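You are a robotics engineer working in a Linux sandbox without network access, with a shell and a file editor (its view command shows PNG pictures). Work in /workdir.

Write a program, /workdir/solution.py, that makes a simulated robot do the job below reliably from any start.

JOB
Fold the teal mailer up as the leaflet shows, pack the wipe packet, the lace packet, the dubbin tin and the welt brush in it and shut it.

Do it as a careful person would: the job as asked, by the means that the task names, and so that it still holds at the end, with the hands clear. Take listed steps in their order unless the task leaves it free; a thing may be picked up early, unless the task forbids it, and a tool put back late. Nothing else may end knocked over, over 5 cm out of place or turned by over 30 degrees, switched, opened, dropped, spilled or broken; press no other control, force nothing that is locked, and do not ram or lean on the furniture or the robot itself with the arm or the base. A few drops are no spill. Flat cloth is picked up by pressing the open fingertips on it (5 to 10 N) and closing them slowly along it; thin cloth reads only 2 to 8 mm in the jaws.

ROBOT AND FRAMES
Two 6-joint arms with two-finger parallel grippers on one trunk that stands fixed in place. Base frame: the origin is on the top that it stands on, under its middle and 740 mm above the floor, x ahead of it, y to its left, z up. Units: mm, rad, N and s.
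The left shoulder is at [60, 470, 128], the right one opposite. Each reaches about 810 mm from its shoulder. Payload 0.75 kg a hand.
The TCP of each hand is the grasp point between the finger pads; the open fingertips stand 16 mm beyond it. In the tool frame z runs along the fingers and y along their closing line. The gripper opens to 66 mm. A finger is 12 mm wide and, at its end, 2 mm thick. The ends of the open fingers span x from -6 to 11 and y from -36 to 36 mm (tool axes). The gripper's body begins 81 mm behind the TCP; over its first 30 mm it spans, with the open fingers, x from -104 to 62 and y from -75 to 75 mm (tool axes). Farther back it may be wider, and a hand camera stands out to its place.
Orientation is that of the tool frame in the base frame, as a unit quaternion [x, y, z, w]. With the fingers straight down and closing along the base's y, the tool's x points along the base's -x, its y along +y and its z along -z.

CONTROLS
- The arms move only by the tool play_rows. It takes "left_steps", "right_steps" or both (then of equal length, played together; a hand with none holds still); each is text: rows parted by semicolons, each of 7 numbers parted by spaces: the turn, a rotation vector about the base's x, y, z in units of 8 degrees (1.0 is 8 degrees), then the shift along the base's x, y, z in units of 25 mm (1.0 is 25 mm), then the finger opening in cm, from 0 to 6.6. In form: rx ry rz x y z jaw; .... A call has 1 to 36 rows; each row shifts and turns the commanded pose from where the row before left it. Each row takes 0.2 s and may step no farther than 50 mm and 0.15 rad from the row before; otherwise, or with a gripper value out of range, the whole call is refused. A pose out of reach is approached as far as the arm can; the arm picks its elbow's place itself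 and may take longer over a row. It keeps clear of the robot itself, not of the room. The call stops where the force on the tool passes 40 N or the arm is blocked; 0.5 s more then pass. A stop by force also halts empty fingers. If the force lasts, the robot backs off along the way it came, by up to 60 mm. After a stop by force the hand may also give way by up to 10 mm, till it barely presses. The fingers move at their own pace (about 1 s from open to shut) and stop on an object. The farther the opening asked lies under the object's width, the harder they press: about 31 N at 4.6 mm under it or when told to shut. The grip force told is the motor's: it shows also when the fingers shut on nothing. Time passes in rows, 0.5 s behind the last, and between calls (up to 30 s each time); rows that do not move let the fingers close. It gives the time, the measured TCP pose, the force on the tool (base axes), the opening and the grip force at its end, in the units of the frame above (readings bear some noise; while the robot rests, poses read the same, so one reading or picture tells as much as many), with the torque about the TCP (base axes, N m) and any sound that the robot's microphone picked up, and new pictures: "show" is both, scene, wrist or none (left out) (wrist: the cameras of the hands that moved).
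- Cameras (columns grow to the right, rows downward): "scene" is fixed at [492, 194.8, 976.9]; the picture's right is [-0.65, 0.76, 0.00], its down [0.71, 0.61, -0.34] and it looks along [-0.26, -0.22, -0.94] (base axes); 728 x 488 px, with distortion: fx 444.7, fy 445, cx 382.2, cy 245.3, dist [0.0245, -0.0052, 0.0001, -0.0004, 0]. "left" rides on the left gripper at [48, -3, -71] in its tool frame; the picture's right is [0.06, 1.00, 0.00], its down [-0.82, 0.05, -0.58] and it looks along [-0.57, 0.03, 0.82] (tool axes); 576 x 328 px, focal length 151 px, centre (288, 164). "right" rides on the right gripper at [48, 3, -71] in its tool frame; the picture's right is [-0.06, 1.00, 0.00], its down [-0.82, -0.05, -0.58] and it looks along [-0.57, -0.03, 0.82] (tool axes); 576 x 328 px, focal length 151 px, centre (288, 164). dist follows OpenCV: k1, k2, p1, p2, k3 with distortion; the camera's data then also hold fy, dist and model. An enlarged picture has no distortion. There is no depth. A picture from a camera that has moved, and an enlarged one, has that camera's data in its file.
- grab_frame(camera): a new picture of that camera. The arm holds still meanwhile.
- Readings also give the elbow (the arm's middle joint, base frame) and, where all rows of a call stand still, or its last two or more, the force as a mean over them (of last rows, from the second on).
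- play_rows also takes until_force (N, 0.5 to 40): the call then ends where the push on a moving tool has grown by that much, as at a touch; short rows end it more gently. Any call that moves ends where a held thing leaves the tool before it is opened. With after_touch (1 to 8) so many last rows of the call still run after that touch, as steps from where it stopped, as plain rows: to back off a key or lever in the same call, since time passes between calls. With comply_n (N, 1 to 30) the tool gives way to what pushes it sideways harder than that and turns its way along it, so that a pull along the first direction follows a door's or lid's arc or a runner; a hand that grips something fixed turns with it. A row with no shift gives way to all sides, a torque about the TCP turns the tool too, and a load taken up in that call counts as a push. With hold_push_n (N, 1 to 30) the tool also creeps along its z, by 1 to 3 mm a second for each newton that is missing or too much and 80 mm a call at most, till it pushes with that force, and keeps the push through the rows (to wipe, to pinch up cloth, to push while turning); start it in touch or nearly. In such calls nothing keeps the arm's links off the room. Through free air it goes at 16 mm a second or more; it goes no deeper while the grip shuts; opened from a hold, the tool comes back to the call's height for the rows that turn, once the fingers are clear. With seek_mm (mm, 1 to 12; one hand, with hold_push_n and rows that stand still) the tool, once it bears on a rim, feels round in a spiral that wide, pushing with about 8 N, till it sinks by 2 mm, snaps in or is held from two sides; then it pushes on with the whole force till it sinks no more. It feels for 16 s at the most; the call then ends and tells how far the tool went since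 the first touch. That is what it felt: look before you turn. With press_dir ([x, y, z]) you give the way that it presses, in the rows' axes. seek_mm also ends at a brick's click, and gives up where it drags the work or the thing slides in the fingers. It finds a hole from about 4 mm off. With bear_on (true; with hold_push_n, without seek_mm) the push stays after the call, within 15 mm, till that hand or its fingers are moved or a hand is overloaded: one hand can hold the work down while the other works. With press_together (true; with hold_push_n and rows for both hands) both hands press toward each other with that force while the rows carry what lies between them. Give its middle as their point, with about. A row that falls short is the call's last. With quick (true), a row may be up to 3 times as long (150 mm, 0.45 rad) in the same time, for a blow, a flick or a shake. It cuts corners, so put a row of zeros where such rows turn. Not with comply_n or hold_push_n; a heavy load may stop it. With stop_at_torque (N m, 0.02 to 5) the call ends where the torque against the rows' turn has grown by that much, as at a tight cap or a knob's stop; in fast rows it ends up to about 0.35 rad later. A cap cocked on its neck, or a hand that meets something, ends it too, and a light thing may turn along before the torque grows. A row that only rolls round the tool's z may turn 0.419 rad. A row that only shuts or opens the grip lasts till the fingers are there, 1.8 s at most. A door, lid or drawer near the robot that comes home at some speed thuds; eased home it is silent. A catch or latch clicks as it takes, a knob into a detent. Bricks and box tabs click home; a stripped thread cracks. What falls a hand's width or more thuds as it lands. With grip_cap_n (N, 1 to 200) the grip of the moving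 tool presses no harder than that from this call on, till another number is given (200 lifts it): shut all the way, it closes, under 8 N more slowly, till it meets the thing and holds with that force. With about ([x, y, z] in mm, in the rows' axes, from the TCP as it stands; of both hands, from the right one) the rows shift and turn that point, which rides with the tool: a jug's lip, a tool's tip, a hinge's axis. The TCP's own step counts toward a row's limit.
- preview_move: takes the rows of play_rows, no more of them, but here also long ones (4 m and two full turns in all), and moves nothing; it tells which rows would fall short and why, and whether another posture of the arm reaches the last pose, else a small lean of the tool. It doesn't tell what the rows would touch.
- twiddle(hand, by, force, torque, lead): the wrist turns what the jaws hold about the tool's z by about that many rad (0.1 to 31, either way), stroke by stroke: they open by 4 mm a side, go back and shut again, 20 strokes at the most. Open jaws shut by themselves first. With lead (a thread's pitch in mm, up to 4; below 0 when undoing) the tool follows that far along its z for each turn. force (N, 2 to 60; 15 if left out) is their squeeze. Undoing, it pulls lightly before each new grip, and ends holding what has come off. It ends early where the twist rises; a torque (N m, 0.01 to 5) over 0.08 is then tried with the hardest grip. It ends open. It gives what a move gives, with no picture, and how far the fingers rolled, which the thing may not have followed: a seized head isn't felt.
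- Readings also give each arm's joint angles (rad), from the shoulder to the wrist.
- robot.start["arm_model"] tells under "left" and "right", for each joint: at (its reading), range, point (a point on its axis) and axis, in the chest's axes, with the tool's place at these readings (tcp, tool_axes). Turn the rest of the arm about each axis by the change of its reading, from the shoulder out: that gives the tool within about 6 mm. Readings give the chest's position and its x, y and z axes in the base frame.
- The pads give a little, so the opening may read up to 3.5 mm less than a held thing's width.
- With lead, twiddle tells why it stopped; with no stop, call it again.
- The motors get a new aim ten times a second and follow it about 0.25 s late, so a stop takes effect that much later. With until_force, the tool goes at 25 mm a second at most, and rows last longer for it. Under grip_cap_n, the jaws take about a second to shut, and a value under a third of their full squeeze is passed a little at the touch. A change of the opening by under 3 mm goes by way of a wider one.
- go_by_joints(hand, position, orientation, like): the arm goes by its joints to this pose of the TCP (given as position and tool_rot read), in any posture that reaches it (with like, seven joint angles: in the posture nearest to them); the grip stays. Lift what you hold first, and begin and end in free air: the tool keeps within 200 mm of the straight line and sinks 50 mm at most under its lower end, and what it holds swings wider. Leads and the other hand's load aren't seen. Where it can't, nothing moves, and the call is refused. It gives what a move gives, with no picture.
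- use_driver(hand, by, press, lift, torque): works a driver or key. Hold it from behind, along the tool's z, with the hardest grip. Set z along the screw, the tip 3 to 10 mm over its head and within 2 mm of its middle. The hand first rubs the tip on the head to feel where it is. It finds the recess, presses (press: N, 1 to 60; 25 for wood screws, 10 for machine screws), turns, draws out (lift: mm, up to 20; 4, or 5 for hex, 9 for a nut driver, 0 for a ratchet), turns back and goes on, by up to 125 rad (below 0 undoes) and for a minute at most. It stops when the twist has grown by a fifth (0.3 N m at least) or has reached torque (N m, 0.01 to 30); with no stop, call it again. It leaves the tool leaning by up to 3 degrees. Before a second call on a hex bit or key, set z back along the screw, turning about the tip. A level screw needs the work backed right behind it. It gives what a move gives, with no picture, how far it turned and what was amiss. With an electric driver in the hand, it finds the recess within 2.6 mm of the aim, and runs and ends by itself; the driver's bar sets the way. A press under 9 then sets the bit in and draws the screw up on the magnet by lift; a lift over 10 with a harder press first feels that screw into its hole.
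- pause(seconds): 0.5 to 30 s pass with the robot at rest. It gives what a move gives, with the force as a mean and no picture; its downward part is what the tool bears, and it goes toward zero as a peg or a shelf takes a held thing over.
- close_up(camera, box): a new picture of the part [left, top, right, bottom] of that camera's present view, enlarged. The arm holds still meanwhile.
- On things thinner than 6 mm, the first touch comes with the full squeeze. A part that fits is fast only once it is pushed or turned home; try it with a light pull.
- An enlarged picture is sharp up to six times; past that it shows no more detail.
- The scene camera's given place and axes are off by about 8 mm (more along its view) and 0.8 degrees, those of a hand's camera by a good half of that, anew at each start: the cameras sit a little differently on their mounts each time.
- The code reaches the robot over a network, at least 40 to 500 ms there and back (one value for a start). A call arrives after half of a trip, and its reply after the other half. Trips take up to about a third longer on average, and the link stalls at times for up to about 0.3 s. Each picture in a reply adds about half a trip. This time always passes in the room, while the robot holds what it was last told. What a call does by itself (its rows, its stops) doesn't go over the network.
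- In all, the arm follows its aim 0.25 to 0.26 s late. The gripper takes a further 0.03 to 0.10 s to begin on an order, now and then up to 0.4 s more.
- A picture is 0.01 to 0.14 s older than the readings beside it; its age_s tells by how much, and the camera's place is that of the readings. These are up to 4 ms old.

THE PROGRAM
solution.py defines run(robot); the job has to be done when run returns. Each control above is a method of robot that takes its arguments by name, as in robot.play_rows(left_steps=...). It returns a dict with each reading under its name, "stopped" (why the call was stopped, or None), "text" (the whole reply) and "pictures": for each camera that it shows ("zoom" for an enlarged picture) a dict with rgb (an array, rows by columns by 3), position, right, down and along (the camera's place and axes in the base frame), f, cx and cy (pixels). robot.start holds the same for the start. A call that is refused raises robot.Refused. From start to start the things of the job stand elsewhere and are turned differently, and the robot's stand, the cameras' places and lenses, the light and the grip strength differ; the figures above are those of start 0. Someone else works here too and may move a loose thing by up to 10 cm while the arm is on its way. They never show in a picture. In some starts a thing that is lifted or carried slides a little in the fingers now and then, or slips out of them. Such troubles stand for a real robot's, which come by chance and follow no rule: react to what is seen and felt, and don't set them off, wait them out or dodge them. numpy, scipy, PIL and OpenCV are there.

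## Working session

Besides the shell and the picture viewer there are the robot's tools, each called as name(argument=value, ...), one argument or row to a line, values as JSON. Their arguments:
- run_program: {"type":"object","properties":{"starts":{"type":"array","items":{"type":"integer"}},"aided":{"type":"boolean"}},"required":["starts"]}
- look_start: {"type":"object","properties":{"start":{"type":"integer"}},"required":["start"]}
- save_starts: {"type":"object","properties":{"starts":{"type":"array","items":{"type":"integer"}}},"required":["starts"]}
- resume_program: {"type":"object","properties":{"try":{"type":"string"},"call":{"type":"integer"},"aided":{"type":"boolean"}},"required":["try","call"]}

Start 0 reads:
time_s: 0.0
left_position: [331.8, 117.5, 204.9]
left_tool_rot: [0.003, 1.0, 0.007, -0.005]
left_ft_force: [-0.5, 0.8, 0.1]
left_torque: [0.01, 0.0, 0.0]
left_gripper_width: 65.8
left_grasp_force: 0.0
left_joint angles: [0.915, 0.312, 0.0, 1.227, 0.0, 1.62, 0.908]
left_elbow: [153.0, 351.8, 394.1]
right_position: [333.1, -116.7, 242.4]
right_tool_rot: [-0.003, 1.0, -0.006, -0.005]
right_ft_force: [-0.1, 0.2, -0.1]
right_torque: [0.0, 0.02, -0.01]
right_gripper_width: 65.9
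right_grasp_force: 0.1
right_joint angles: [0.913, 0.33, 0.0, 1.075, 0.002, 1.752, 0.908]
right_elbow: [154.9, -346.7, 393.8]
chest position: [-0.1, 0.2, 128.0]
chest axes: [[1.0, 0.0004, 0.0], [-0.0004, 1.0, 0.0], [0.0, 0.0, 1.0]]
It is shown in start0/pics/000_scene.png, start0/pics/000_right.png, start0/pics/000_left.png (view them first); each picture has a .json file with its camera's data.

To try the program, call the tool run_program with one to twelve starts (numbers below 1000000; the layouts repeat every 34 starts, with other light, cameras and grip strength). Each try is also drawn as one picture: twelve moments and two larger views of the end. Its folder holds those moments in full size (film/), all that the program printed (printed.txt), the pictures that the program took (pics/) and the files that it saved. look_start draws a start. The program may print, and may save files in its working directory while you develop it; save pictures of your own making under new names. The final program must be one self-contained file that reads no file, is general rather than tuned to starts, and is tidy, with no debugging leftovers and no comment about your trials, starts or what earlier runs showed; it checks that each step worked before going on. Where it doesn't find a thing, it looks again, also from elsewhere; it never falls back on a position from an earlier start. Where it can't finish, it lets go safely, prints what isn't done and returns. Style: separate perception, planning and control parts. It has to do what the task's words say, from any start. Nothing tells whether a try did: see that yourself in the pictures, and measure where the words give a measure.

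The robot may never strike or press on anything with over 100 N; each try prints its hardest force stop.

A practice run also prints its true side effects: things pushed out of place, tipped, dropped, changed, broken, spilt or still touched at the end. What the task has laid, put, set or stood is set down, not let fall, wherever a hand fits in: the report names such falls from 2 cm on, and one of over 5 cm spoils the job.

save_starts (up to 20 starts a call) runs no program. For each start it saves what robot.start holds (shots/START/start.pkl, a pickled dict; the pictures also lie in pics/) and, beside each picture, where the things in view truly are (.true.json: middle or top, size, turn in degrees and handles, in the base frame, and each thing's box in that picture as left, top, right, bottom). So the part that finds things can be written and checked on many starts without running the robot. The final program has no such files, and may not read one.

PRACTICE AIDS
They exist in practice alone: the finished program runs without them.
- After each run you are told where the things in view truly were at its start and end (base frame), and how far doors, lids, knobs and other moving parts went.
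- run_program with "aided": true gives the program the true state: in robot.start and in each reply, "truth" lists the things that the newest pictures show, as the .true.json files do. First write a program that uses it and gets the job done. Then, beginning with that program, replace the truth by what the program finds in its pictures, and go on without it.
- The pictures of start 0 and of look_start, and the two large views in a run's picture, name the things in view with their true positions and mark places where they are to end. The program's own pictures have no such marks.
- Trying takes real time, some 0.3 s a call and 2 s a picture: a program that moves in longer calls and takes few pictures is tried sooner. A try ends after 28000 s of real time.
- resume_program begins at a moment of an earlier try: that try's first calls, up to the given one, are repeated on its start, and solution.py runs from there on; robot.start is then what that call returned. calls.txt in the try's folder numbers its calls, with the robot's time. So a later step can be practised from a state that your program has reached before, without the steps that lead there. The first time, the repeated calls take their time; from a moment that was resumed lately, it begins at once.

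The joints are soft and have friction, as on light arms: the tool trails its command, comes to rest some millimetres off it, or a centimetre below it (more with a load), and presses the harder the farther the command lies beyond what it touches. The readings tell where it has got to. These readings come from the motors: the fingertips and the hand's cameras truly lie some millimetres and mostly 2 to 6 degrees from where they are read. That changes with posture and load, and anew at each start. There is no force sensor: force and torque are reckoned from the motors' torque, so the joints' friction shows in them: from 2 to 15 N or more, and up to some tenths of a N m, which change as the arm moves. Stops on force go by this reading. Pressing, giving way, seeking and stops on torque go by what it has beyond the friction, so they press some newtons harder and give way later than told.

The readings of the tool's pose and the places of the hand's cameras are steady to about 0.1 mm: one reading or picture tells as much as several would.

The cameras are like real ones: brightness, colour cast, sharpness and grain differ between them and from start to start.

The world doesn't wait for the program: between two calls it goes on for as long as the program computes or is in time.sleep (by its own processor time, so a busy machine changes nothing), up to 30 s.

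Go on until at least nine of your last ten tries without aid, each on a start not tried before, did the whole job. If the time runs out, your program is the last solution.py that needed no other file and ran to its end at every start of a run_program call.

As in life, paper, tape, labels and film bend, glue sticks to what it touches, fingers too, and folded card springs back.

```bash
cd /workdir; ls -laR . | head -60; nproc; free -g; python3 -V
```

```text
.:
total 16
drwxr-xr-x  4 agent agent 4096 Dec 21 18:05 .
drwxr-xr-x 22 root  root  4096 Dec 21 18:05 ..
drwxr-xr-x  2 agent agent 4096 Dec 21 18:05 pics
drwxr-xr-x  3 agent agent 4096 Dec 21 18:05 start0

./pics:
total 8
drwxr-xr-x 2 agent agent 4096 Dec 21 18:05 .
drwxr-xr-x 4 agent agent 4096 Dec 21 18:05 ..

./start0:
total 12
drwxr-xr-x 3 agent agent 4096 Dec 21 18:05 .
drwxr-xr-x 4 agent agent 4096 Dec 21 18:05 ..
drwxr-xr-x 2 agent agent 4096 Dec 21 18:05 pics

./start0/pics:
total 1064
drwxr-xr-x 2 agent agent   4096 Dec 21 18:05 .
drwxr-xr-x 3 agent agent   4096 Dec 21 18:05 ..
-rw-r--r-- 1 agent agent    194 Jan  1  1970 000_left.json
-rw-r--r-- 1 agent agent 274636 Jan  1  1970 000_left.png
-rw-r--r-- 1 agent agent    198 Jan  1  1970 000_right.json
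-rw-r--r-- 1 agent agent 263645 Jan  1  1970 000_right.png
-rw-r--r-- 1 agent agent    274 Jan  1  1970 000_scene.json
-rw-r--r-- 1 agent agent 522532 Jan  1  1970 000_scene.png
2
               total        used        free      shared  buff/cache   available
Mem:               3           0           3           0           0           3
Swap:              0           0           0
Python 3.13.15
```

View /workdir/start0/pics/000_scene.png

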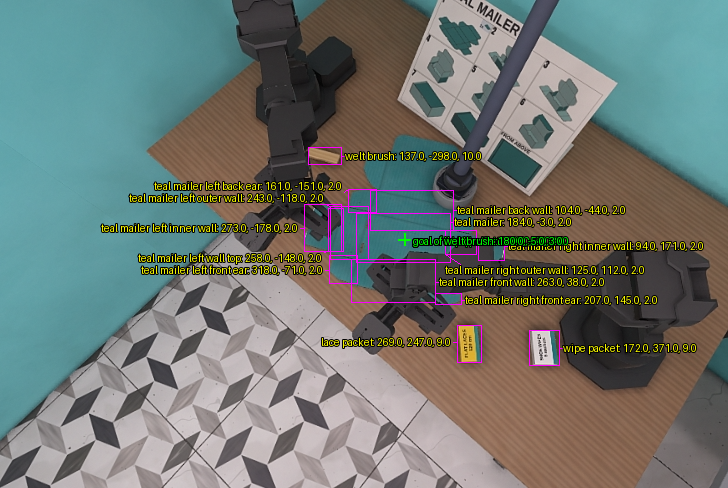

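View /workdir/start0/pics/000_right.png

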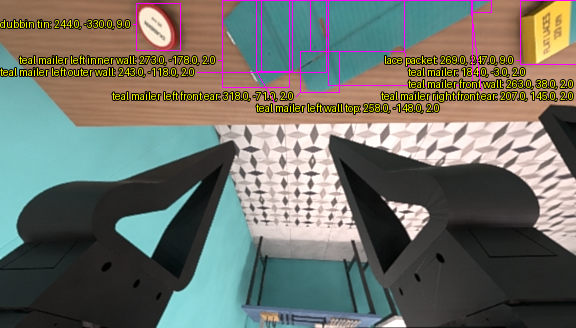

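View /workdir/start0/pics/000_left.png

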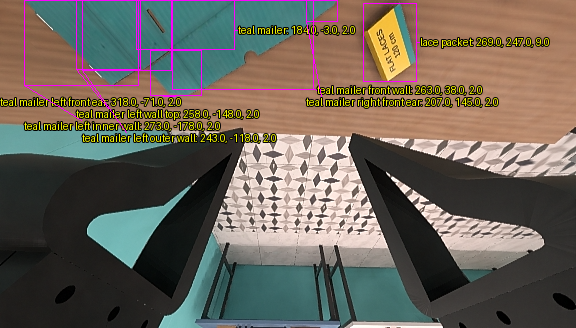

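save_starts(
  starts=[0,1,2,3,4,5,6,7,8,9,10,11,12,13,14,15,16,17,18,19],
)

```text
shots/0: start.pkl, pics/000_scene.true.json, pics/000_right.true.json, pics/000_left.true.json
shots/1: start.pkl, pics/000_scene.true.json, pics/000_right.true.json, pics/000_left.true.json
shots/2: start.pkl, pics/000_scene.true.json, pics/000_right.true.json, pics/000_left.true.json
shots/3: start.pkl, pics/000_scene.true.json, pics/000_right.true.json, pics/000_left.true.json
shots/4: start.pkl, pics/000_scene.true.json, pics/000_right.true.json, pics/000_left.true.json
shots/5: start.pkl, pics/000_scene.true.json, pics/000_right.true.json, pics/000_left.true.json
shots/6: start.pkl, pics/000_scene.true.json, pics/000_right.true.json, pics/000_left.true.json
shots/7: start.pkl, pics/000_scene.true.json, pics/000_right.true.json, pics/000_left.true.json
shots/8: start.pkl, pics/000_scene.true.json, pics/000_right.true.json, pics/000_left.true.json
shots/9: start.pkl, pics/000_scene.true.json, pics/000_right.true.json, pics/000_left.true.json
shots/10: start.pkl, pics/000_scene.true.json, pics/000_right.true.json, pics/000_left.true.json
shots/11: start.pkl, pics/000_scene.true.json, pics/000_right.true.json, pics/000_left.true.json
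shots/12: start.pkl, pics/000_scene.true.json, pics/000_right.true.json, pics/000_left.true.json
shots/13: start.pkl, pics/000_scene.true.json, pics/000_right.true.json, pics/000_left.true.json
shots/14: start.pkl, pics/000_scene.true.json, pics/000_right.true.json, pics/000_left.true.json
shots/15: start.pkl, pics/000_scene.true.json, pics/000_right.true.json, pics/000_left.true.json
shots/16: start.pkl, pics/000_scene.true.json, pics/000_right.true.json, pics/000_left.true.json
shots/17: start.pkl, pics/000_scene.true.json, pics/000_right.true.json, pics/000_left.true.json
shots/18: start.pkl, pics/000_scene.true.json, pics/000_right.true.json, pics/000_left.true.json
shots/19: start.pkl, pics/000_scene.true.json, pics/000_right.true.json, pics/000_left.true.json
```

```bash
cd /workdir; cat start0/pics/*.json; ls -R shots | head -40; pip list 2>/dev/null
```

```text
{"position": [285.8, 113.3, 276.7], "right": [-0.0535, 0.9984, 0.0151], "down": [0.8222, 0.0355, 0.568], "along": [0.5666, 0.0427, -0.8228], "f": 151.3, "cx": 288.0, "cy": 164.0, "age_s": 0.028}{"position": [285.6, -112.7, 313.7], "right": [0.0556, 0.9984, -0.0116], "down": [0.8223, -0.0392, 0.5677], "along": [0.5663, -0.0411, -0.8232], "f": 151.3, "cx": 288.0, "cy": 164.0, "age_s": 0.037}{"position": [492.0, 194.8, 976.9], "right": [-0.6524, 0.7579, 0.0], "down": [0.7128, 0.6135, -0.3399], "along": [-0.2576, -0.2217, -0.9405], "f": 444.7, "cx": 382.2, "cy": 245.3, "fy": 445.0, "dist": [0.0245, -0.0052, 0.0001, -0.0004, 0], "model": "radial", "age_s": 0.086}shots:
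0
1
10
11
12
13
14
15
16
17
18
19
2
3
4
5
6
7
8
9

shots/0:
pics
start.pkl

shots/0/pics:
000_left.json
000_left.png
000_left.true.json
000_right.json
000_right.png
000_right.true.json
000_scene.json
000_scene.png
000_scene.true.json

shots/1:
pics
start.pkl
```

```bash
cd /workdir; cat shots/0/pics/000_scene.true.json; echo; python3 -c "
import pickle,pprint
d=pickle.load(open('shots/0/start.pkl','rb'))
for k,v in d.items():
    if k=='pictures':
        for c,p in v.items(): print(c,{a:(b if a!='rgb' else b.shape) for a,b in p.items()})
    else: print(k,':',v)
"; python3 -c "
import numpy,scipy,cv2,PIL;print(numpy.__version__,scipy.__version__,cv2.__version__,PIL.__version__)"; python3 -c "import matplotlib"; python3 -c "import mujoco"
```

```text
{"time_s": 0.0, "things": [{"name": "teal mailer", "centre": [184.0, -3.0, 2.0], "size": [196.0, 118.0, 3.0], "yaw": 117.0, "tilt": 0, "foot_top_z": [0.0, 3.0], "box": [356, 213, 450, 262]}, {"name": "wipe packet", "centre": [172.0, 371.0, 9.0], "size": [70.0, 48.0, 17.0], "yaw": -140.0, "tilt": 0, "foot_top_z": [0.0, 17.0], "box": [529, 330, 559, 365]}, {"name": "teal mailer inside", "top": [180.0, -5.0, 3.0], "size": [152.0, 91.0], "yaw": 117.0}, {"name": "lace packet", "centre": [269.0, 247.0, 9.0], "size": [75.0, 40.0, 17.0], "yaw": -138.0, "tilt": 0, "foot_top_z": [0.0, 17.0], "box": [457, 325, 481, 362]}, {"name": "dubbin tin", "centre": [244.0, -330.0, 9.0], "size": [55.0, 55.0, 18.0], "yaw": -134.0, "tilt": 0, "foot_top_z": [0.0, 18.0]}, {"name": "welt brush", "centre": [137.0, -298.0, 10.0], "size": [80.0, 26.0, 20.0], "yaw": -66.0, "tilt": 0, "foot_top_z": [0.0, 20.0], "box": [308, 147, 341, 164]}, {"name": "teal mailer front wall", "centre": [263.0, 38.0, 2.0], "moves": "turns", "axis": [0.46, -0.89, 0.0], "pivot":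 [236.0, 24.0, 2.0], "now": 0.0, "shut_open": [90.0, 0.0], "box": [351, 259, 435, 302]}, {"name": "teal mailer right front ear", "centre": [207.0, 145.0, 2.0], "handles": [[194.0, 162.0, 2.0]], "moves": "turns", "axis": [0.89, 0.46, 0.0], "pivot": [221.0, 122.0, 2.0], "now": -0.0, "shut_open": [90.0, 0.0], "box": [435, 293, 461, 304]}, {"name": "teal mailer left front ear", "centre": [318.0, -71.0, 2.0], "handles": [[324.0, -91.0, 2.0]], "moves": "turns", "axis": [-0.89, -0.46, 0.0], "pivot": [307.0, -46.0, 2.0], "now": -0.0, "shut_open": [90.0, 0.0], "box": [329, 255, 357, 283]}, {"name": "teal mailer left wall top", "centre": [258.0, -148.0, 2.0], "moves": "turns", "axis": [-0.89, -0.46, 0.0], "pivot": [256.0, -145.0, 2.0], "now": 0.0, "shut_open": [90.0, 0.0], "box": [328, 208, 343, 251]}, {"name": "teal mailer left inner wall", "centre": [273.0, -178.0, 2.0], "handles": [[283.0, -198.0, 2.0]], "moves": "turns", "axis": [-0.89, -0.46, 0.0], "pivot": [260.0, -151.0, 2.0], "now": 0.0, "shut_open": [90.0, 0.0], "box": [304, 204, 341, 251]}, {"name": "teal mailer left outer wall", "centre": [243.0, -118.0, 2.0], "moves": "turns", "axis": [-0.89, -0.46, 0.0], "pivot": [229.0, -91.0, 2.0], "now": -0.0, "shut_open": [90.0, 0.0], "box": [330, 206, 368, 259]}, {"name": "teal mailer right outer wall", "centre": [125.0, 112.0, 2.0], "moves": "turns", "axis": [0.89, 0.46, 0.0], "pivot": [139.0, 84.0, 2.0], "now": -0.0, "shut_open": [90.0, 0.0], "box": [445, 230, 476, 254]}, {"name": "teal mailer left back ear", "centre": [161.0, -151.0, 2.0], "handles": [[174.0, -168.0, 2.0]], "moves": "turns", "axis": [-0.89, -0.46, 0.0], "pivot": [147.0, -129.0, 2.0], "now": 0.0, "shut_open": [90.0, 0.0], "box": [348, 189, 376, 212]}, {"name": "teal mailer right inner wall", "centre": [94.0, 171.0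, 2.0], "handles": [[84.0, 191.0, 2.0]], "moves": "turns", "axis": [0.89, 0.46, 0.0], "pivot": [108.0, 145.0, 2.0], "now": 0.0, "shut_open": [90.0, 0.0], "box": [478, 238, 504, 260]}, {"name": "teal mailer back wall", "centre": [104.0, -44.0, 2.0], "moves": "turns", "axis": [-0.46, 0.89, 0.0], "pivot": [131.0, -30.0, 2.0], "now": -0.0, "shut_open": [90.0, 0.0], "box": [370, 190, 453, 230]}]}
stopped : None
text : time_s: 0.0
left_position: [331.8, 117.5, 204.9]
left_tool_rot: [0.003, 1.0, 0.007, -0.005]
left_ft_force: [-0.5, 0.8, 0.1]
left_torque: [0.01, 0.0, 0.0]
left_gripper_width: 65.8
left_grasp_force: 0.0
left_joint angles: [0.915, 0.312, 0.0, 1.227, 0.0, 1.62, 0.908]
left_elbow: [153.0, 351.8, 394.1]
right_position: [333.1, -116.7, 242.4]
right_tool_rot: [-0.003, 1.0, -0.006, -0.005]
right_ft_force: [-0.1, 0.2, -0.1]
right_torque: [0.0, 0.02, -0.01]
right_gripper_width: 65.9
right_grasp_force: 0.1
right_joint angles: [0.913, 0.33, 0.0, 1.075, 0.002, 1.752, 0.908]
right_elbow: [154.9, -346.7, 393.8]
chest position: [-0.1, 0.2, 128.0]
chest axes: [[1.0, 0.0004, 0.0], [-0.0004, 1.0, 0.0], [0.0, 0.0, 1.0]]
time_s : 0.0
left_position : [331.8, 117.5, 204.9]
left_tool_rot : [0.003, 1.0, 0.007, -0.005]
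left_ft_force : [-0.5, 0.8, 0.1]
left_torque : [0.01, 0.0, 0.0]
left_gripper_width : 65.8
left_grasp_force : 0.0
left_joint angles : [0.915, 0.312, 0.0, 1.227, 0.0, 1.62, 0.908]
left_elbow : [153.0, 351.8, 394.1]
right_position : [333.1, -116.7, 242.4]
right_tool_rot : [-0.003, 1.0, -0.006, -0.005]
right_ft_force : [-0.1, 0.2, -0.1]
right_torque : [0.0, 0.02, -0.01]
right_gripper_width : 65.9
right_grasp_force : 0.1
right_joint angles : [0.913, 0.33, 0.0, 1.075, 0.002, 1.752, 0.908]
right_elbow : [154.9, -346.7, 393.8]
chest position : [-0.1, 0.2, 128.0]
chest axes : [[1.0, 0.0004, 0.0], [-0.0004, 1.0, 0.0], [0.0, 0.0, 1.0]]
scene {'position': array([492. , 194.8, 976.9]), 'right': array([-0.6524,  0.7579,  0.    ]), 'down': array([ 0.7128,  0.6135, -0.3399]), 'along': array([-0.2576, -0.2217, -0.9405]), 'f': 444.7, 'cx': 382.2, 'cy': 245.3, 'fy': 445.0, 'dist': array([ 0.0245, -0.0052,  0.0001, -0.0004,  0.    ]), 'model': 'radial', 'age_s': 0.086, 'rgb': (488, 728, 3)}
right {'position': array([ 285.6, -112.7,  313.7]), 'right': array([ 0.0556,  0.9984, -0.0116]), 'down': array([ 0.8223, -0.0392,  0.5677]), 'along': array([ 0.5663, -0.0411, -0.8232]), 'f': 151.3, 'cx': 288.0, 'cy': 164.0, 'age_s': 0.037, 'rgb': (328, 576, 3)}
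left {'position': array([285.8, 113.3, 276.7]), 'right': array([-0.0535,  0.9984,  0.0151]), 'down': array([0.8222, 0.0355, 0.568 ]), 'along': array([ 0.5666,  0.0427, -0.8228]), 'f': 151.3, 'cx': 288.0, 'cy': 164.0, 'age_s': 0.028, 'rgb': (328, 576, 3)}
arm_model : {'left': {'at': [0.91403, 0.31241, 0.0, 1.22697, 0.0, 1.61932, 0.9074], 'range': [[-3.05433, 3.05433], [-1.81514, 1.22173], [0.0, 0.0], [0.03491, 3.10669], [-3.05433, 3.05433], [-1.8326, 2.19911], [-3.05433, 3.05433]], 'point': [[60.0, 470.0, -48.0], [60.0, 470.0, 0.0], [60.0, 470.0, 0.0], [150.9, 352.1, 267.2], [272.9, 193.8, 273.5], [334.0, 114.6, 276.6], [332.9, 116.0, 171.9]], 'axis': [[0.0, 0.0, -1.0], [0.792, 0.6105, 0.0], [0.0, 0.0, 0.0], [0.792, 0.6105, 0.0], [-0.6102, 0.7916, -0.0313], [0.792, 0.6105, 0.0], [0.0106, -0.0137, 0.9999]], 'slides': [False, False, False, False, False, False, False], 'tcp': [331.9, 117.3, 76.9], 'tool_axes': [[-0.9999, 0.0058, 0.0098], [0.006, 0.9999, 0.0136], [-0.0098, 0.0137, -0.9999]]}, 'right': {'at': [0.91193, 0.33022, 0.0, 1.07477, 0.00157, 1.75266, 0.90722], 'range': [[-3.05433, 3.05433], [-1.81514, 1.22173], [0.0, 0.0], [0.03491, 3.10669], [-3.05433, 3.05433], [-1.8326, 2.19911], [-3.05433, 3.05433]], 'point': [[60.0, -470.0, -48.0], [60.0, -470.0, 0.0], [60.0, -470.0, 0.0], [154.0, -348.6, 264.5], [274.8, -192.6, 297.6], [335.2, -114.6, 314.1], [334.0, -115.8, 209.3]], 'axis': [[0.0, 0.0, 1.0], [-0.7907, 0.6122, 0.0], [0.0, 0.0, 0.0], [-0.7907, 0.6122, 0.0], [0.6038, 0.7799, 0.1651], [-0.7909, 0.612, 0.0015], [-0.0109, -0.0117, -0.9999]], 'slides': [False, False, False, False, False, False, False], 'tcp': [333.0, -116.9, 114.4], 'tool_axes': [[-0.9999, -0.0041, 0.0102], [-0.0042, 0.9999, -0.0117], [-0.0101, -0.0117, -0.9999]]}}
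2.3.5 1.16.1 4.12.0 12.3.0Traceback (most recent call last):
  File "<string>", line 1, in <module>
    import matplotlib
ModuleNotFoundError: No module named 'matplotlib'
```

save_starts(
  starts=[20,21,22,23,24,25,26,27,28,29,30,31,32,33],
)

```text
shots/20: start.pkl, pics/000_scene.true.json, pics/000_right.true.json, pics/000_left.true.json
shots/21: start.pkl, pics/000_scene.true.json, pics/000_right.true.json, pics/000_left.true.json
shots/22: start.pkl, pics/000_scene.true.json, pics/000_right.true.json, pics/000_left.true.json
shots/23: start.pkl, pics/000_scene.true.json, pics/000_right.true.json, pics/000_left.true.json
shots/24: start.pkl, pics/000_scene.true.json, pics/000_right.true.json, pics/000_left.true.json
shots/25: start.pkl, pics/000_scene.true.json, pics/000_right.true.json, pics/000_left.true.json
shots/26: start.pkl, pics/000_scene.true.json, pics/000_right.true.json, pics/000_left.true.json
shots/27: start.pkl, pics/000_scene.true.json, pics/000_right.true.json, pics/000_left.true.json
shots/28: start.pkl, pics/000_scene.true.json, pics/000_right.true.json, pics/000_left.true.json
shots/29: start.pkl, pics/000_scene.true.json, pics/000_right.true.json, pics/000_left.true.json
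shots/30: start.pkl, pics/000_scene.true.json, pics/000_right.true.json, pics/000_left.true.json
shots/31: start.pkl, pics/000_scene.true.json, pics/000_right.true.json, pics/000_left.true.json
shots/32: start.pkl, pics/000_scene.true.json, pics/000_right.true.json, pics/000_left.true.json
shots/33: start.pkl, pics/000_scene.true.json, pics/000_right.true.json, pics/000_left.true.json
```

```bash
cd /workdir; mkdir -p tools view; cat > tools/mont.py <<'E'
import sys,cv2,numpy as np
def mont(files,out,cols,scale=1.0,labels=None):
    ims=[cv2.imread(f) if isinstance(f,str) else f for f in files]
    ims=[cv2.resize(i,None,fx=scale,fy=scale,interpolation=cv2.INTER_AREA if scale<1 else cv2.INTER_CUBIC) for i in ims]
    h=max(i.shape[0] for i in ims);w=max(i.shape[1] for i in ims)
    rows=(len(ims)+cols-1)//cols
    M=np.zeros((rows*h,cols*w,3),np.uint8)
    for k,i in enumerate(ims):
        r,c=divmod(k,cols);M[r*h:r*h+i.shape[0],c*w:c*w+i.shape[1]]=i
        l=labels[k] if labels else (files[k][-28:] if isinstance(files[k],str) else str(k))
        cv2.putText(M,l,(c*w+4,r*h+14),0,0.45,(0,0,0),3);cv2.putText(M,l,(c*w+4,r*h+14),0,0.45,(0,255,255),1)
    cv2.imwrite(out,M)
if __name__=='__main__':
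    mont(sys.argv[4:],sys.argv[1],int(sys.argv[2]),float(sys.argv[3]))
E
python3 tools/mont.py view/m.png 3 0.85 shots/{0,1,2,3,4,5,6,7,8}/pics/000_scene.png
python3 - <<'E'
import json,pickle
for s in range(34):
    T={}
    for c in ['scene','left','right']:
        for t in json.load(open(f'shots/{s}/pics/000_{c}.true.json'))['things']: T[t['name']]=t
    d=pickle.load(open(f'shots/{s}/start.pkl','rb'))
    print(s,' | '.join(f"{n.split()[0]} {[int(x) for x in t['centre'][:2]]} {[int(x) for x in t['size']]} {int(t['yaw'])}" for n,t in T.items() if 'size' in t and 'centre' in t), [t['size'] for n,t in T.items() if 'inside' in n], d['pictures']['scene']['position'])
E
```

```text
0 teal [184, -3] [196, 118, 3] 117 | wipe [172, 371] [70, 48, 17] -140 | lace [269, 247] [75, 40, 17] -138 | dubbin [244, -330] [55, 55, 18] -134 | welt [137, -298] [80, 26, 20] -66 [[152.0, 91.0]] [492.  194.8 976.9]
1 teal [239, -37] [196, 118, 3] 81 | wipe [6, 264] [70, 48, 17] -32 | lace [312, 249] [75, 40, 17] 15 | dubbin [249, -357] [55, 55, 18] -163 | welt [26, -283] [80, 26, 20] 63 [[152.0, 91.0]] [ 562.7  -43.4 1391.2]
2 teal [213, 105] [196, 118, 3] 89 | wipe [5, 303] [70, 48, 17] -147 | lace [230, 488] [75, 40, 17] 103 | dubbin [295, -185] [55, 55, 18] 44 | welt [23, -152] [80, 26, 20] -140 [[152.0, 91.0]] [ 323.7 -295.2 1094.8]
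3 teal [362, 10] [196, 118, 3] 106 | wipe [382, 429] [70, 48, 17] 127 | lace [366, 320] [75, 40, 17] 166 | dubbin [418, -331] [55, 55, 18] 132 | welt [201, -234] [80, 26, 20] -21 [[152.0, 91.0]] [ 619.2   98.5 1033.1]
4 teal [276, -26] [196, 118, 3] 79 | wipe [125, 261] [70, 48, 17] 140 | lace [288, 295] [75, 40, 17] 145 | dubbin [311, -313] [55, 55, 18] -9 | welt [91, -290] [80, 26, 20] -165 [[152.0, 91.0]] [558.2 122.4 983.9]
5 teal [345, 65] [196, 118, 3] 100 | wipe [84, 317] [70, 48, 17] 178 | lace [383, 352] [75, 40, 17] -73 | dubbin [230, -284] [55, 55, 18] 53 | welt [54, -146] [80, 26, 20] 136 [[152.0, 91.0]] [ 347.5  371.8 1043.9]
6 teal [288, -25] [196, 118, 3] 63 | wipe [99, 292] [70, 48, 17] -105 | lace [228, 354] [75, 40, 17] 157 | dubbin [73, -241] [55, 55, 18] 135 | welt [225, -353] [80, 26, 20] 163 [[152.0, 91.0]] [ 305.7  286.  1035.8]
7 teal [268, 94] [196, 118, 3] 85 | wipe [164, 317] [70, 48, 17] -22 | lace [-9, 354] [75, 40, 17] 179 | dubbin [207, -215] [55, 55, 18] 144 | welt [366, -156] [80, 26, 20] -60 [[152.0, 91.0]] [ 365.5  194.6 1069.2]
8 teal [214, -49] [196, 118, 3] 68 | wipe [59, 326] [70, 48, 17] 19 | lace [202, 250] [75, 40, 17] 145 | dubbin [236, -498] [55, 55, 18] -13 | welt [239, -285] [80, 26, 20] -176 [[152.0, 91.0]] [ 290.8  -53.4 1100. ]
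9 teal [285, 4] [196, 118, 3] 115 | wipe [121, 281] [70, 48, 17] 31 | lace [339, 236] [75, 40, 17] -153 | dubbin [327, -329] [55, 55, 18] 90 | welt [144, -274] [80, 26, 20] -58 [[152.0, 91.0]] [581.6  31.9 987.4]
10 teal [252, 74] [196, 118, 3] 118 | wipe [199, 359] [70, 48, 17] -167 | lace [312, 311] [75, 40, 17] 114 | dubbin [325, -313] [55, 55, 18] -153 | welt [164, -341] [80, 26, 20] 177 [[152.0, 91.0]] [ 480.3  311.1 1372.5]
11 teal [226, -10] [196, 118, 3] 98 | wipe [164, 296] [70, 48, 17] 151 | lace [350, 288] [75, 40, 17] 75 | dubbin [258, -305] [55, 55, 18] -168 | welt [63, -318] [80, 26, 20] 14 [[152.0, 91.0]] [ 463.8  231.2 1006.1]
12 teal [253, -50] [196, 118, 3] 64 | wipe [199, 360] [70, 48, 17] -97 | lace [78, 279] [75, 40, 17] 0 | dubbin [356, -284] [55, 55, 18] -79 | welt [214, -352] [80, 26, 20] -110 [[152.0, 91.0]] [ 321.9  170.9 1017.9]
13 teal [198, -24] [196, 118, 3] 99 | wipe [105, 270] [70, 48, 17] 36 | lace [298, 244] [75, 40, 17] -30 | dubbin [300, -336] [55, 55, 18] -15 | welt [132, -252] [80, 26, 20] -100 [[152.0, 91.0]] [ 321.7   -9.2 1027. ]
14 teal [167, -25] [196, 118, 3] 100 | wipe [68, 279] [70, 48, 17] -85 | lace [161, 282] [75, 40, 17] -25 | dubbin [303, -335] [55, 55, 18] -136 | welt [51, -294] [80, 26, 20] -40 [[152.0, 91.0]] [ 326.2   21.8 1026.2]
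15 teal [186, 12] [196, 118, 3] 86 | wipe [232, 324] [70, 48, 17] -26 | lace [113, 310] [75, 40, 17] 83 | dubbin [231, -420] [55, 55, 18] -51 | welt [21, -265] [80, 26, 20] -33 [[152.0, 91.0]] [ 341.5 -175.1 1042.8]
16 teal [207, 59] [196, 118, 3] 118 | wipe [160, 342] [70, 48, 17] -99 | lace [214, 489] [75, 40, 17] -102 | dubbin [289, -224] [55, 55, 18] -122 | welt [97, -250] [80, 26, 20] -26 [[152.0, 91.0]] [ 510.7 -103.7 1103.3]
17 teal [236, 59] [196, 118, 3] 102 | wipe [43, 274] [70, 48, 17] 119 | lace [353, 397] [75, 40, 17] -63 | dubbin [162, -173] [55, 55, 18] -124 | welt [122, -273] [80, 26, 20] -153 [[152.0, 91.0]] [ 325.3  146.4 1104.4]
18 teal [289, 8] [196, 118, 3] 99 | wipe [277, 293] [70, 48, 17] -133 | lace [131, 318] [75, 40, 17] -166 | dubbin [6, -180] [55, 55, 18] 13 | welt [228, -330] [80, 26, 20] -113 [[152.0, 91.0]] [ 347.8    4.5 1037.2]
19 teal [234, -26] [196, 118, 3] 71 | wipe [199, 356] [70, 48, 17] 120 | lace [184, 219] [75, 40, 17] 28 | dubbin [353, -344] [55, 55, 18] -88 | welt [105, -315] [80, 26, 20] -50 [[152.0, 91.0]] [ 329.6  117.7 1062.9]
20 teal [189, -17] [196, 118, 3] 96 | wipe [223, 309] [70, 48, 17] 165 | lace [367, 195] [75, 40, 17] -14 | dubbin [107, -268] [55, 55, 18] 3 | welt [321, -311] [80, 26, 20] 112 [[152.0, 91.0]] [344.5 331.5 990.6]
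21 teal [286, -2] [196, 118, 3] 84 | wipe [301, 316] [70, 48, 17] -1 | lace [108, 263] [75, 40, 17] 36 | dubbin [262, -320] [55, 55, 18] -93 | welt [163, -262] [80, 26, 20] 28 [[152.0, 91.0]] [357.2 -83.2 986.7]
22 teal [227, 24] [196, 118, 3] 89 | wipe [171, 365] [70, 48, 17] -3 | lace [76, 231] [75, 40, 17] 176 | dubbin [207, -303] [55, 55, 18] 172 | welt [114, -223] [80, 26, 20] -89 [[152.0, 91.0]] [ 280.6   28.5 1019.5]
23 teal [228, 7] [196, 118, 3] 88 | wipe [173, 325] [70, 48, 17] 32 | lace [69, 249] [75, 40, 17] -11 | dubbin [171, -372] [55, 55, 18] -29 | welt [247, -301] [80, 26, 20] 85 [[152.0, 91.0]] [ 304.1 -121.9 1047.6]
24 teal [212, -32] [196, 118, 3] 88 | wipe [305, 320] [70, 48, 17] -63 | lace [97, 212] [75, 40, 17] -145 | dubbin [69, -231] [55, 55, 18] -113 | welt [211, -414] [80, 26, 20] 82 [[152.0, 91.0]] [ 345.5   -5.8 1109.2]
25 teal [159, 8] [196, 118, 3] 85 | wipe [18, 321] [70, 48, 17] 59 | lace [296, 229] [75, 40, 17] 95 | dubbin [111, -315] [55, 55, 18] 145 | welt [277, -338] [80, 26, 20] 0 [[152.0, 91.0]] [ 412.5  136.7 1059. ]
26 teal [244, -28] [196, 118, 3] 88 | wipe [195, 263] [70, 48, 17] -106 | lace [53, 199] [75, 40, 17] 2 | dubbin [236, -406] [55, 55, 18] -63 | welt [-9, -321] [80, 26, 20] 140 [[152.0, 91.0]] [ 416.4 -199.3  987.1]
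27 teal [235, -16] [196, 118, 3] 92 | wipe [16, 195] [70, 48, 17] 32 | lace [303, 377] [75, 40, 17] 155 | dubbin [138, -261] [55, 55, 18] -69 | welt [332, -253] [80, 26, 20] -3 [[152.0, 91.0]] [ 231.2  441.8 1044.5]
28 teal [308, 58] [196, 118, 3] 76 | wipe [78, 319] [70, 48, 17] 136 | lace [198, 358] [75, 40, 17] 178 | dubbin [146, -250] [55, 55, 18] 22 | welt [398, -198] [80, 26, 20] 121 [[152.0, 91.0]] [ 447.1   57.1 1051.1]
29 teal [244, -17] [196, 118, 3] 98 | wipe [169, 271] [70, 48, 17] 157 | lace [348, 339] [75, 40, 17] 77 | dubbin [361, -384] [55, 55, 18] 70 | welt [239, -318] [80, 26, 20] -63 [[152.0, 91.0]] [ 559.9  -56.8 1062.5]
30 teal [271, -25] [196, 118, 3] 67 | wipe [193, 244] [70, 48, 17] -153 | lace [270, 376] [75, 40, 17] -27 | dubbin [50, -204] [55, 55, 18] -74 | welt [192, -307] [80, 26, 20] -14 [[152.0, 91.0]] [1041.3  668.1  835.3]
31 teal [232, 52] [196, 118, 3] 77 | wipe [196, 391] [70, 48, 17] -129 | lace [307, 376] [75, 40, 17] 51 | dubbin [240, -291] [55, 55, 18] 13 | welt [123, -341] [80, 26, 20] 153 [[152.0, 91.0]] [ 441.4  341.  1431. ]
32 teal [200, -22] [196, 118, 3] 102 | wipe [29, 184] [70, 48, 17] -30 | lace [256, 279] [75, 40, 17] 171 | dubbin [274, -329] [55, 55, 18] -58 | welt [85, -275] [80, 26, 20] -55 [[152.0, 91.0]] [381.4 192.2 985.7]
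33 teal [197, 7] [196, 118, 3] 77 | wipe [261, 357] [70, 48, 17] 62 | lace [115, 284] [75, 40, 17] 151 | dubbin [240, -284] [55, 55, 18] -75 | welt [0, -309] [80, 26, 20] 116 [[152.0, 91.0]] [419.9  58.6 988.1]
```

View /workdir/view/m.png

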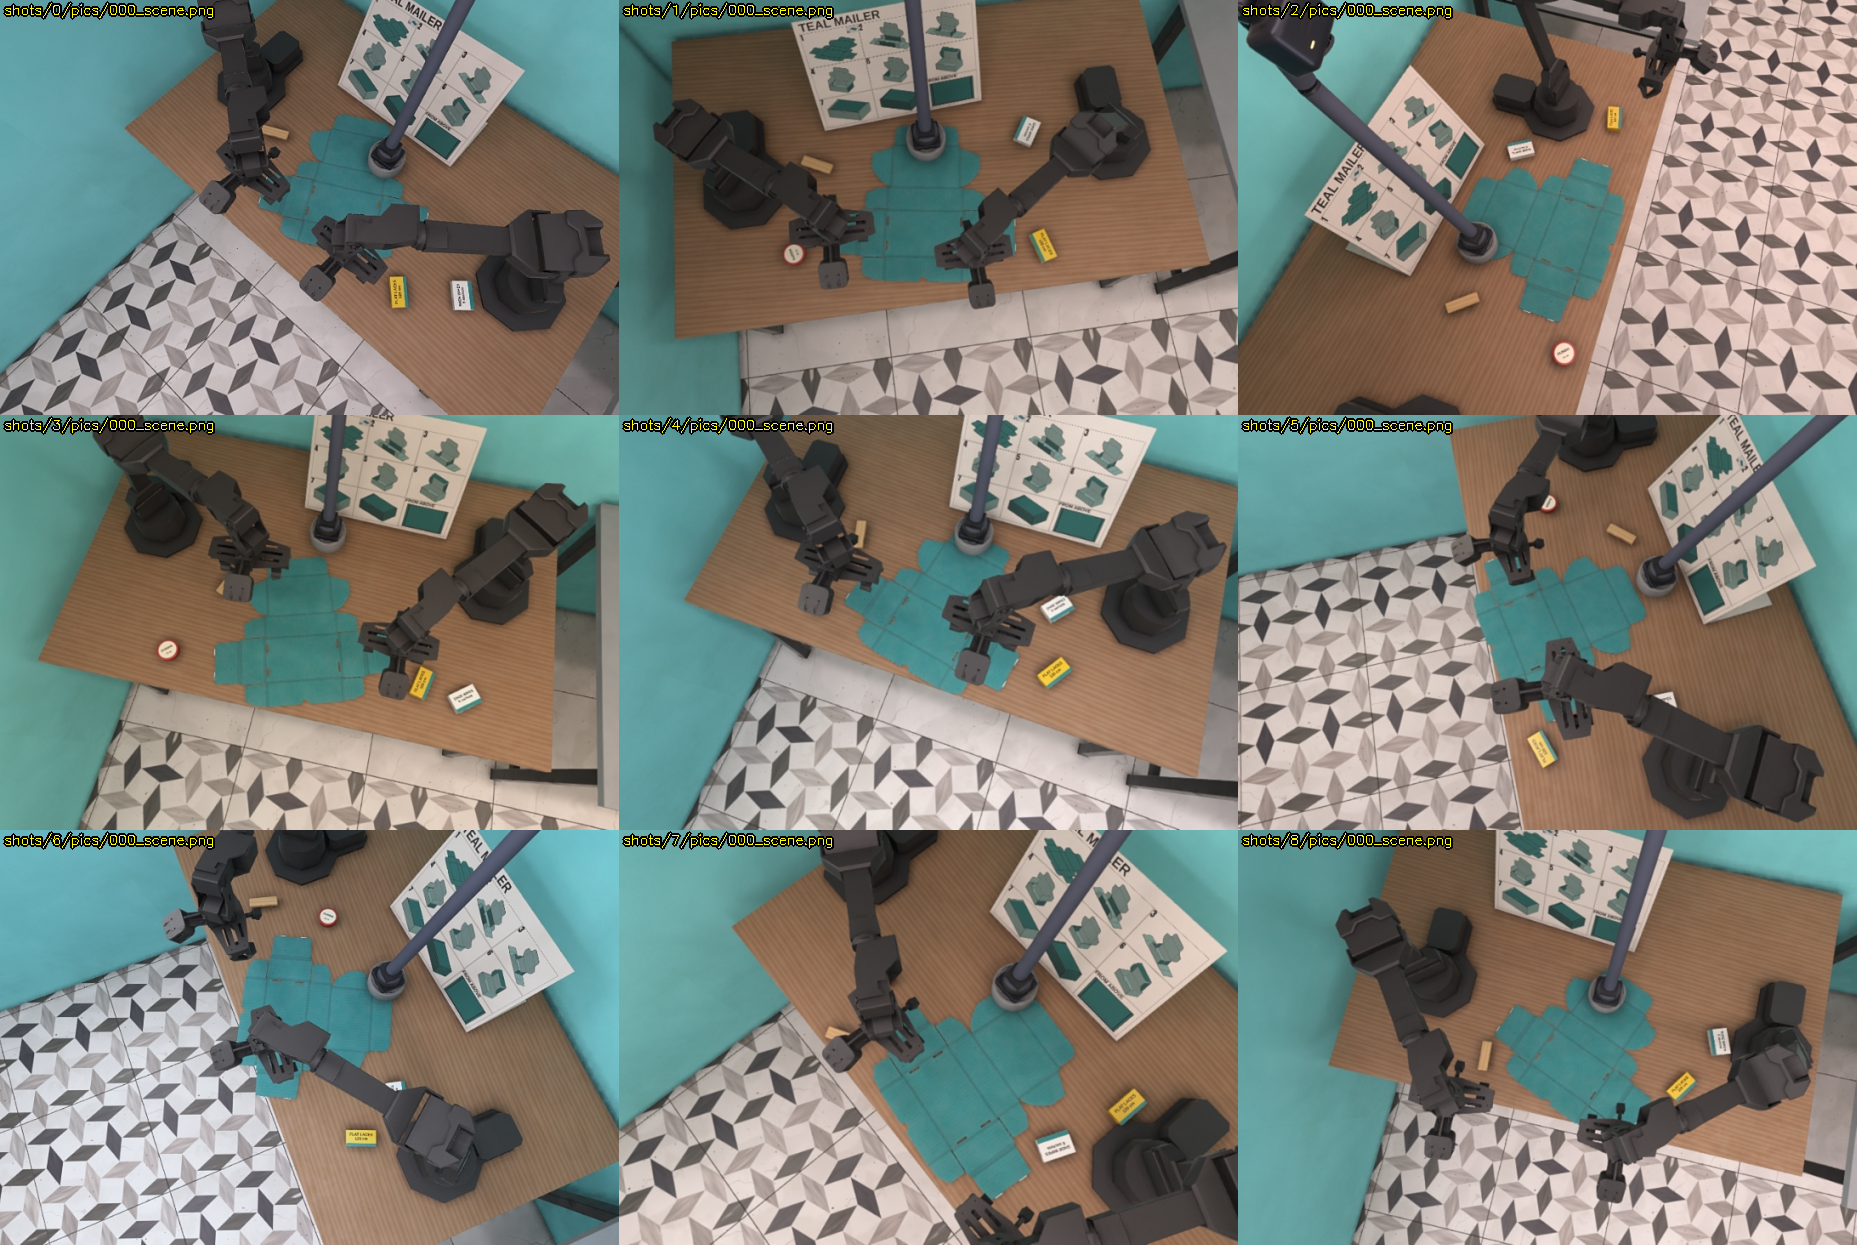

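```bash
cd /workdir; python3 tools/mont.py view/m.png 3 0.85 shots/{9,10,11,12,13,14,15,16,17}/pics/000_scene.png;  python3 tools/mont.py view/m2.png 4 0.65 shots/{18,19,20,21,22,23,24,25,26,27,28,29,30,31,32,33}/pics/000_scene.png
```

```text
(no output)
```

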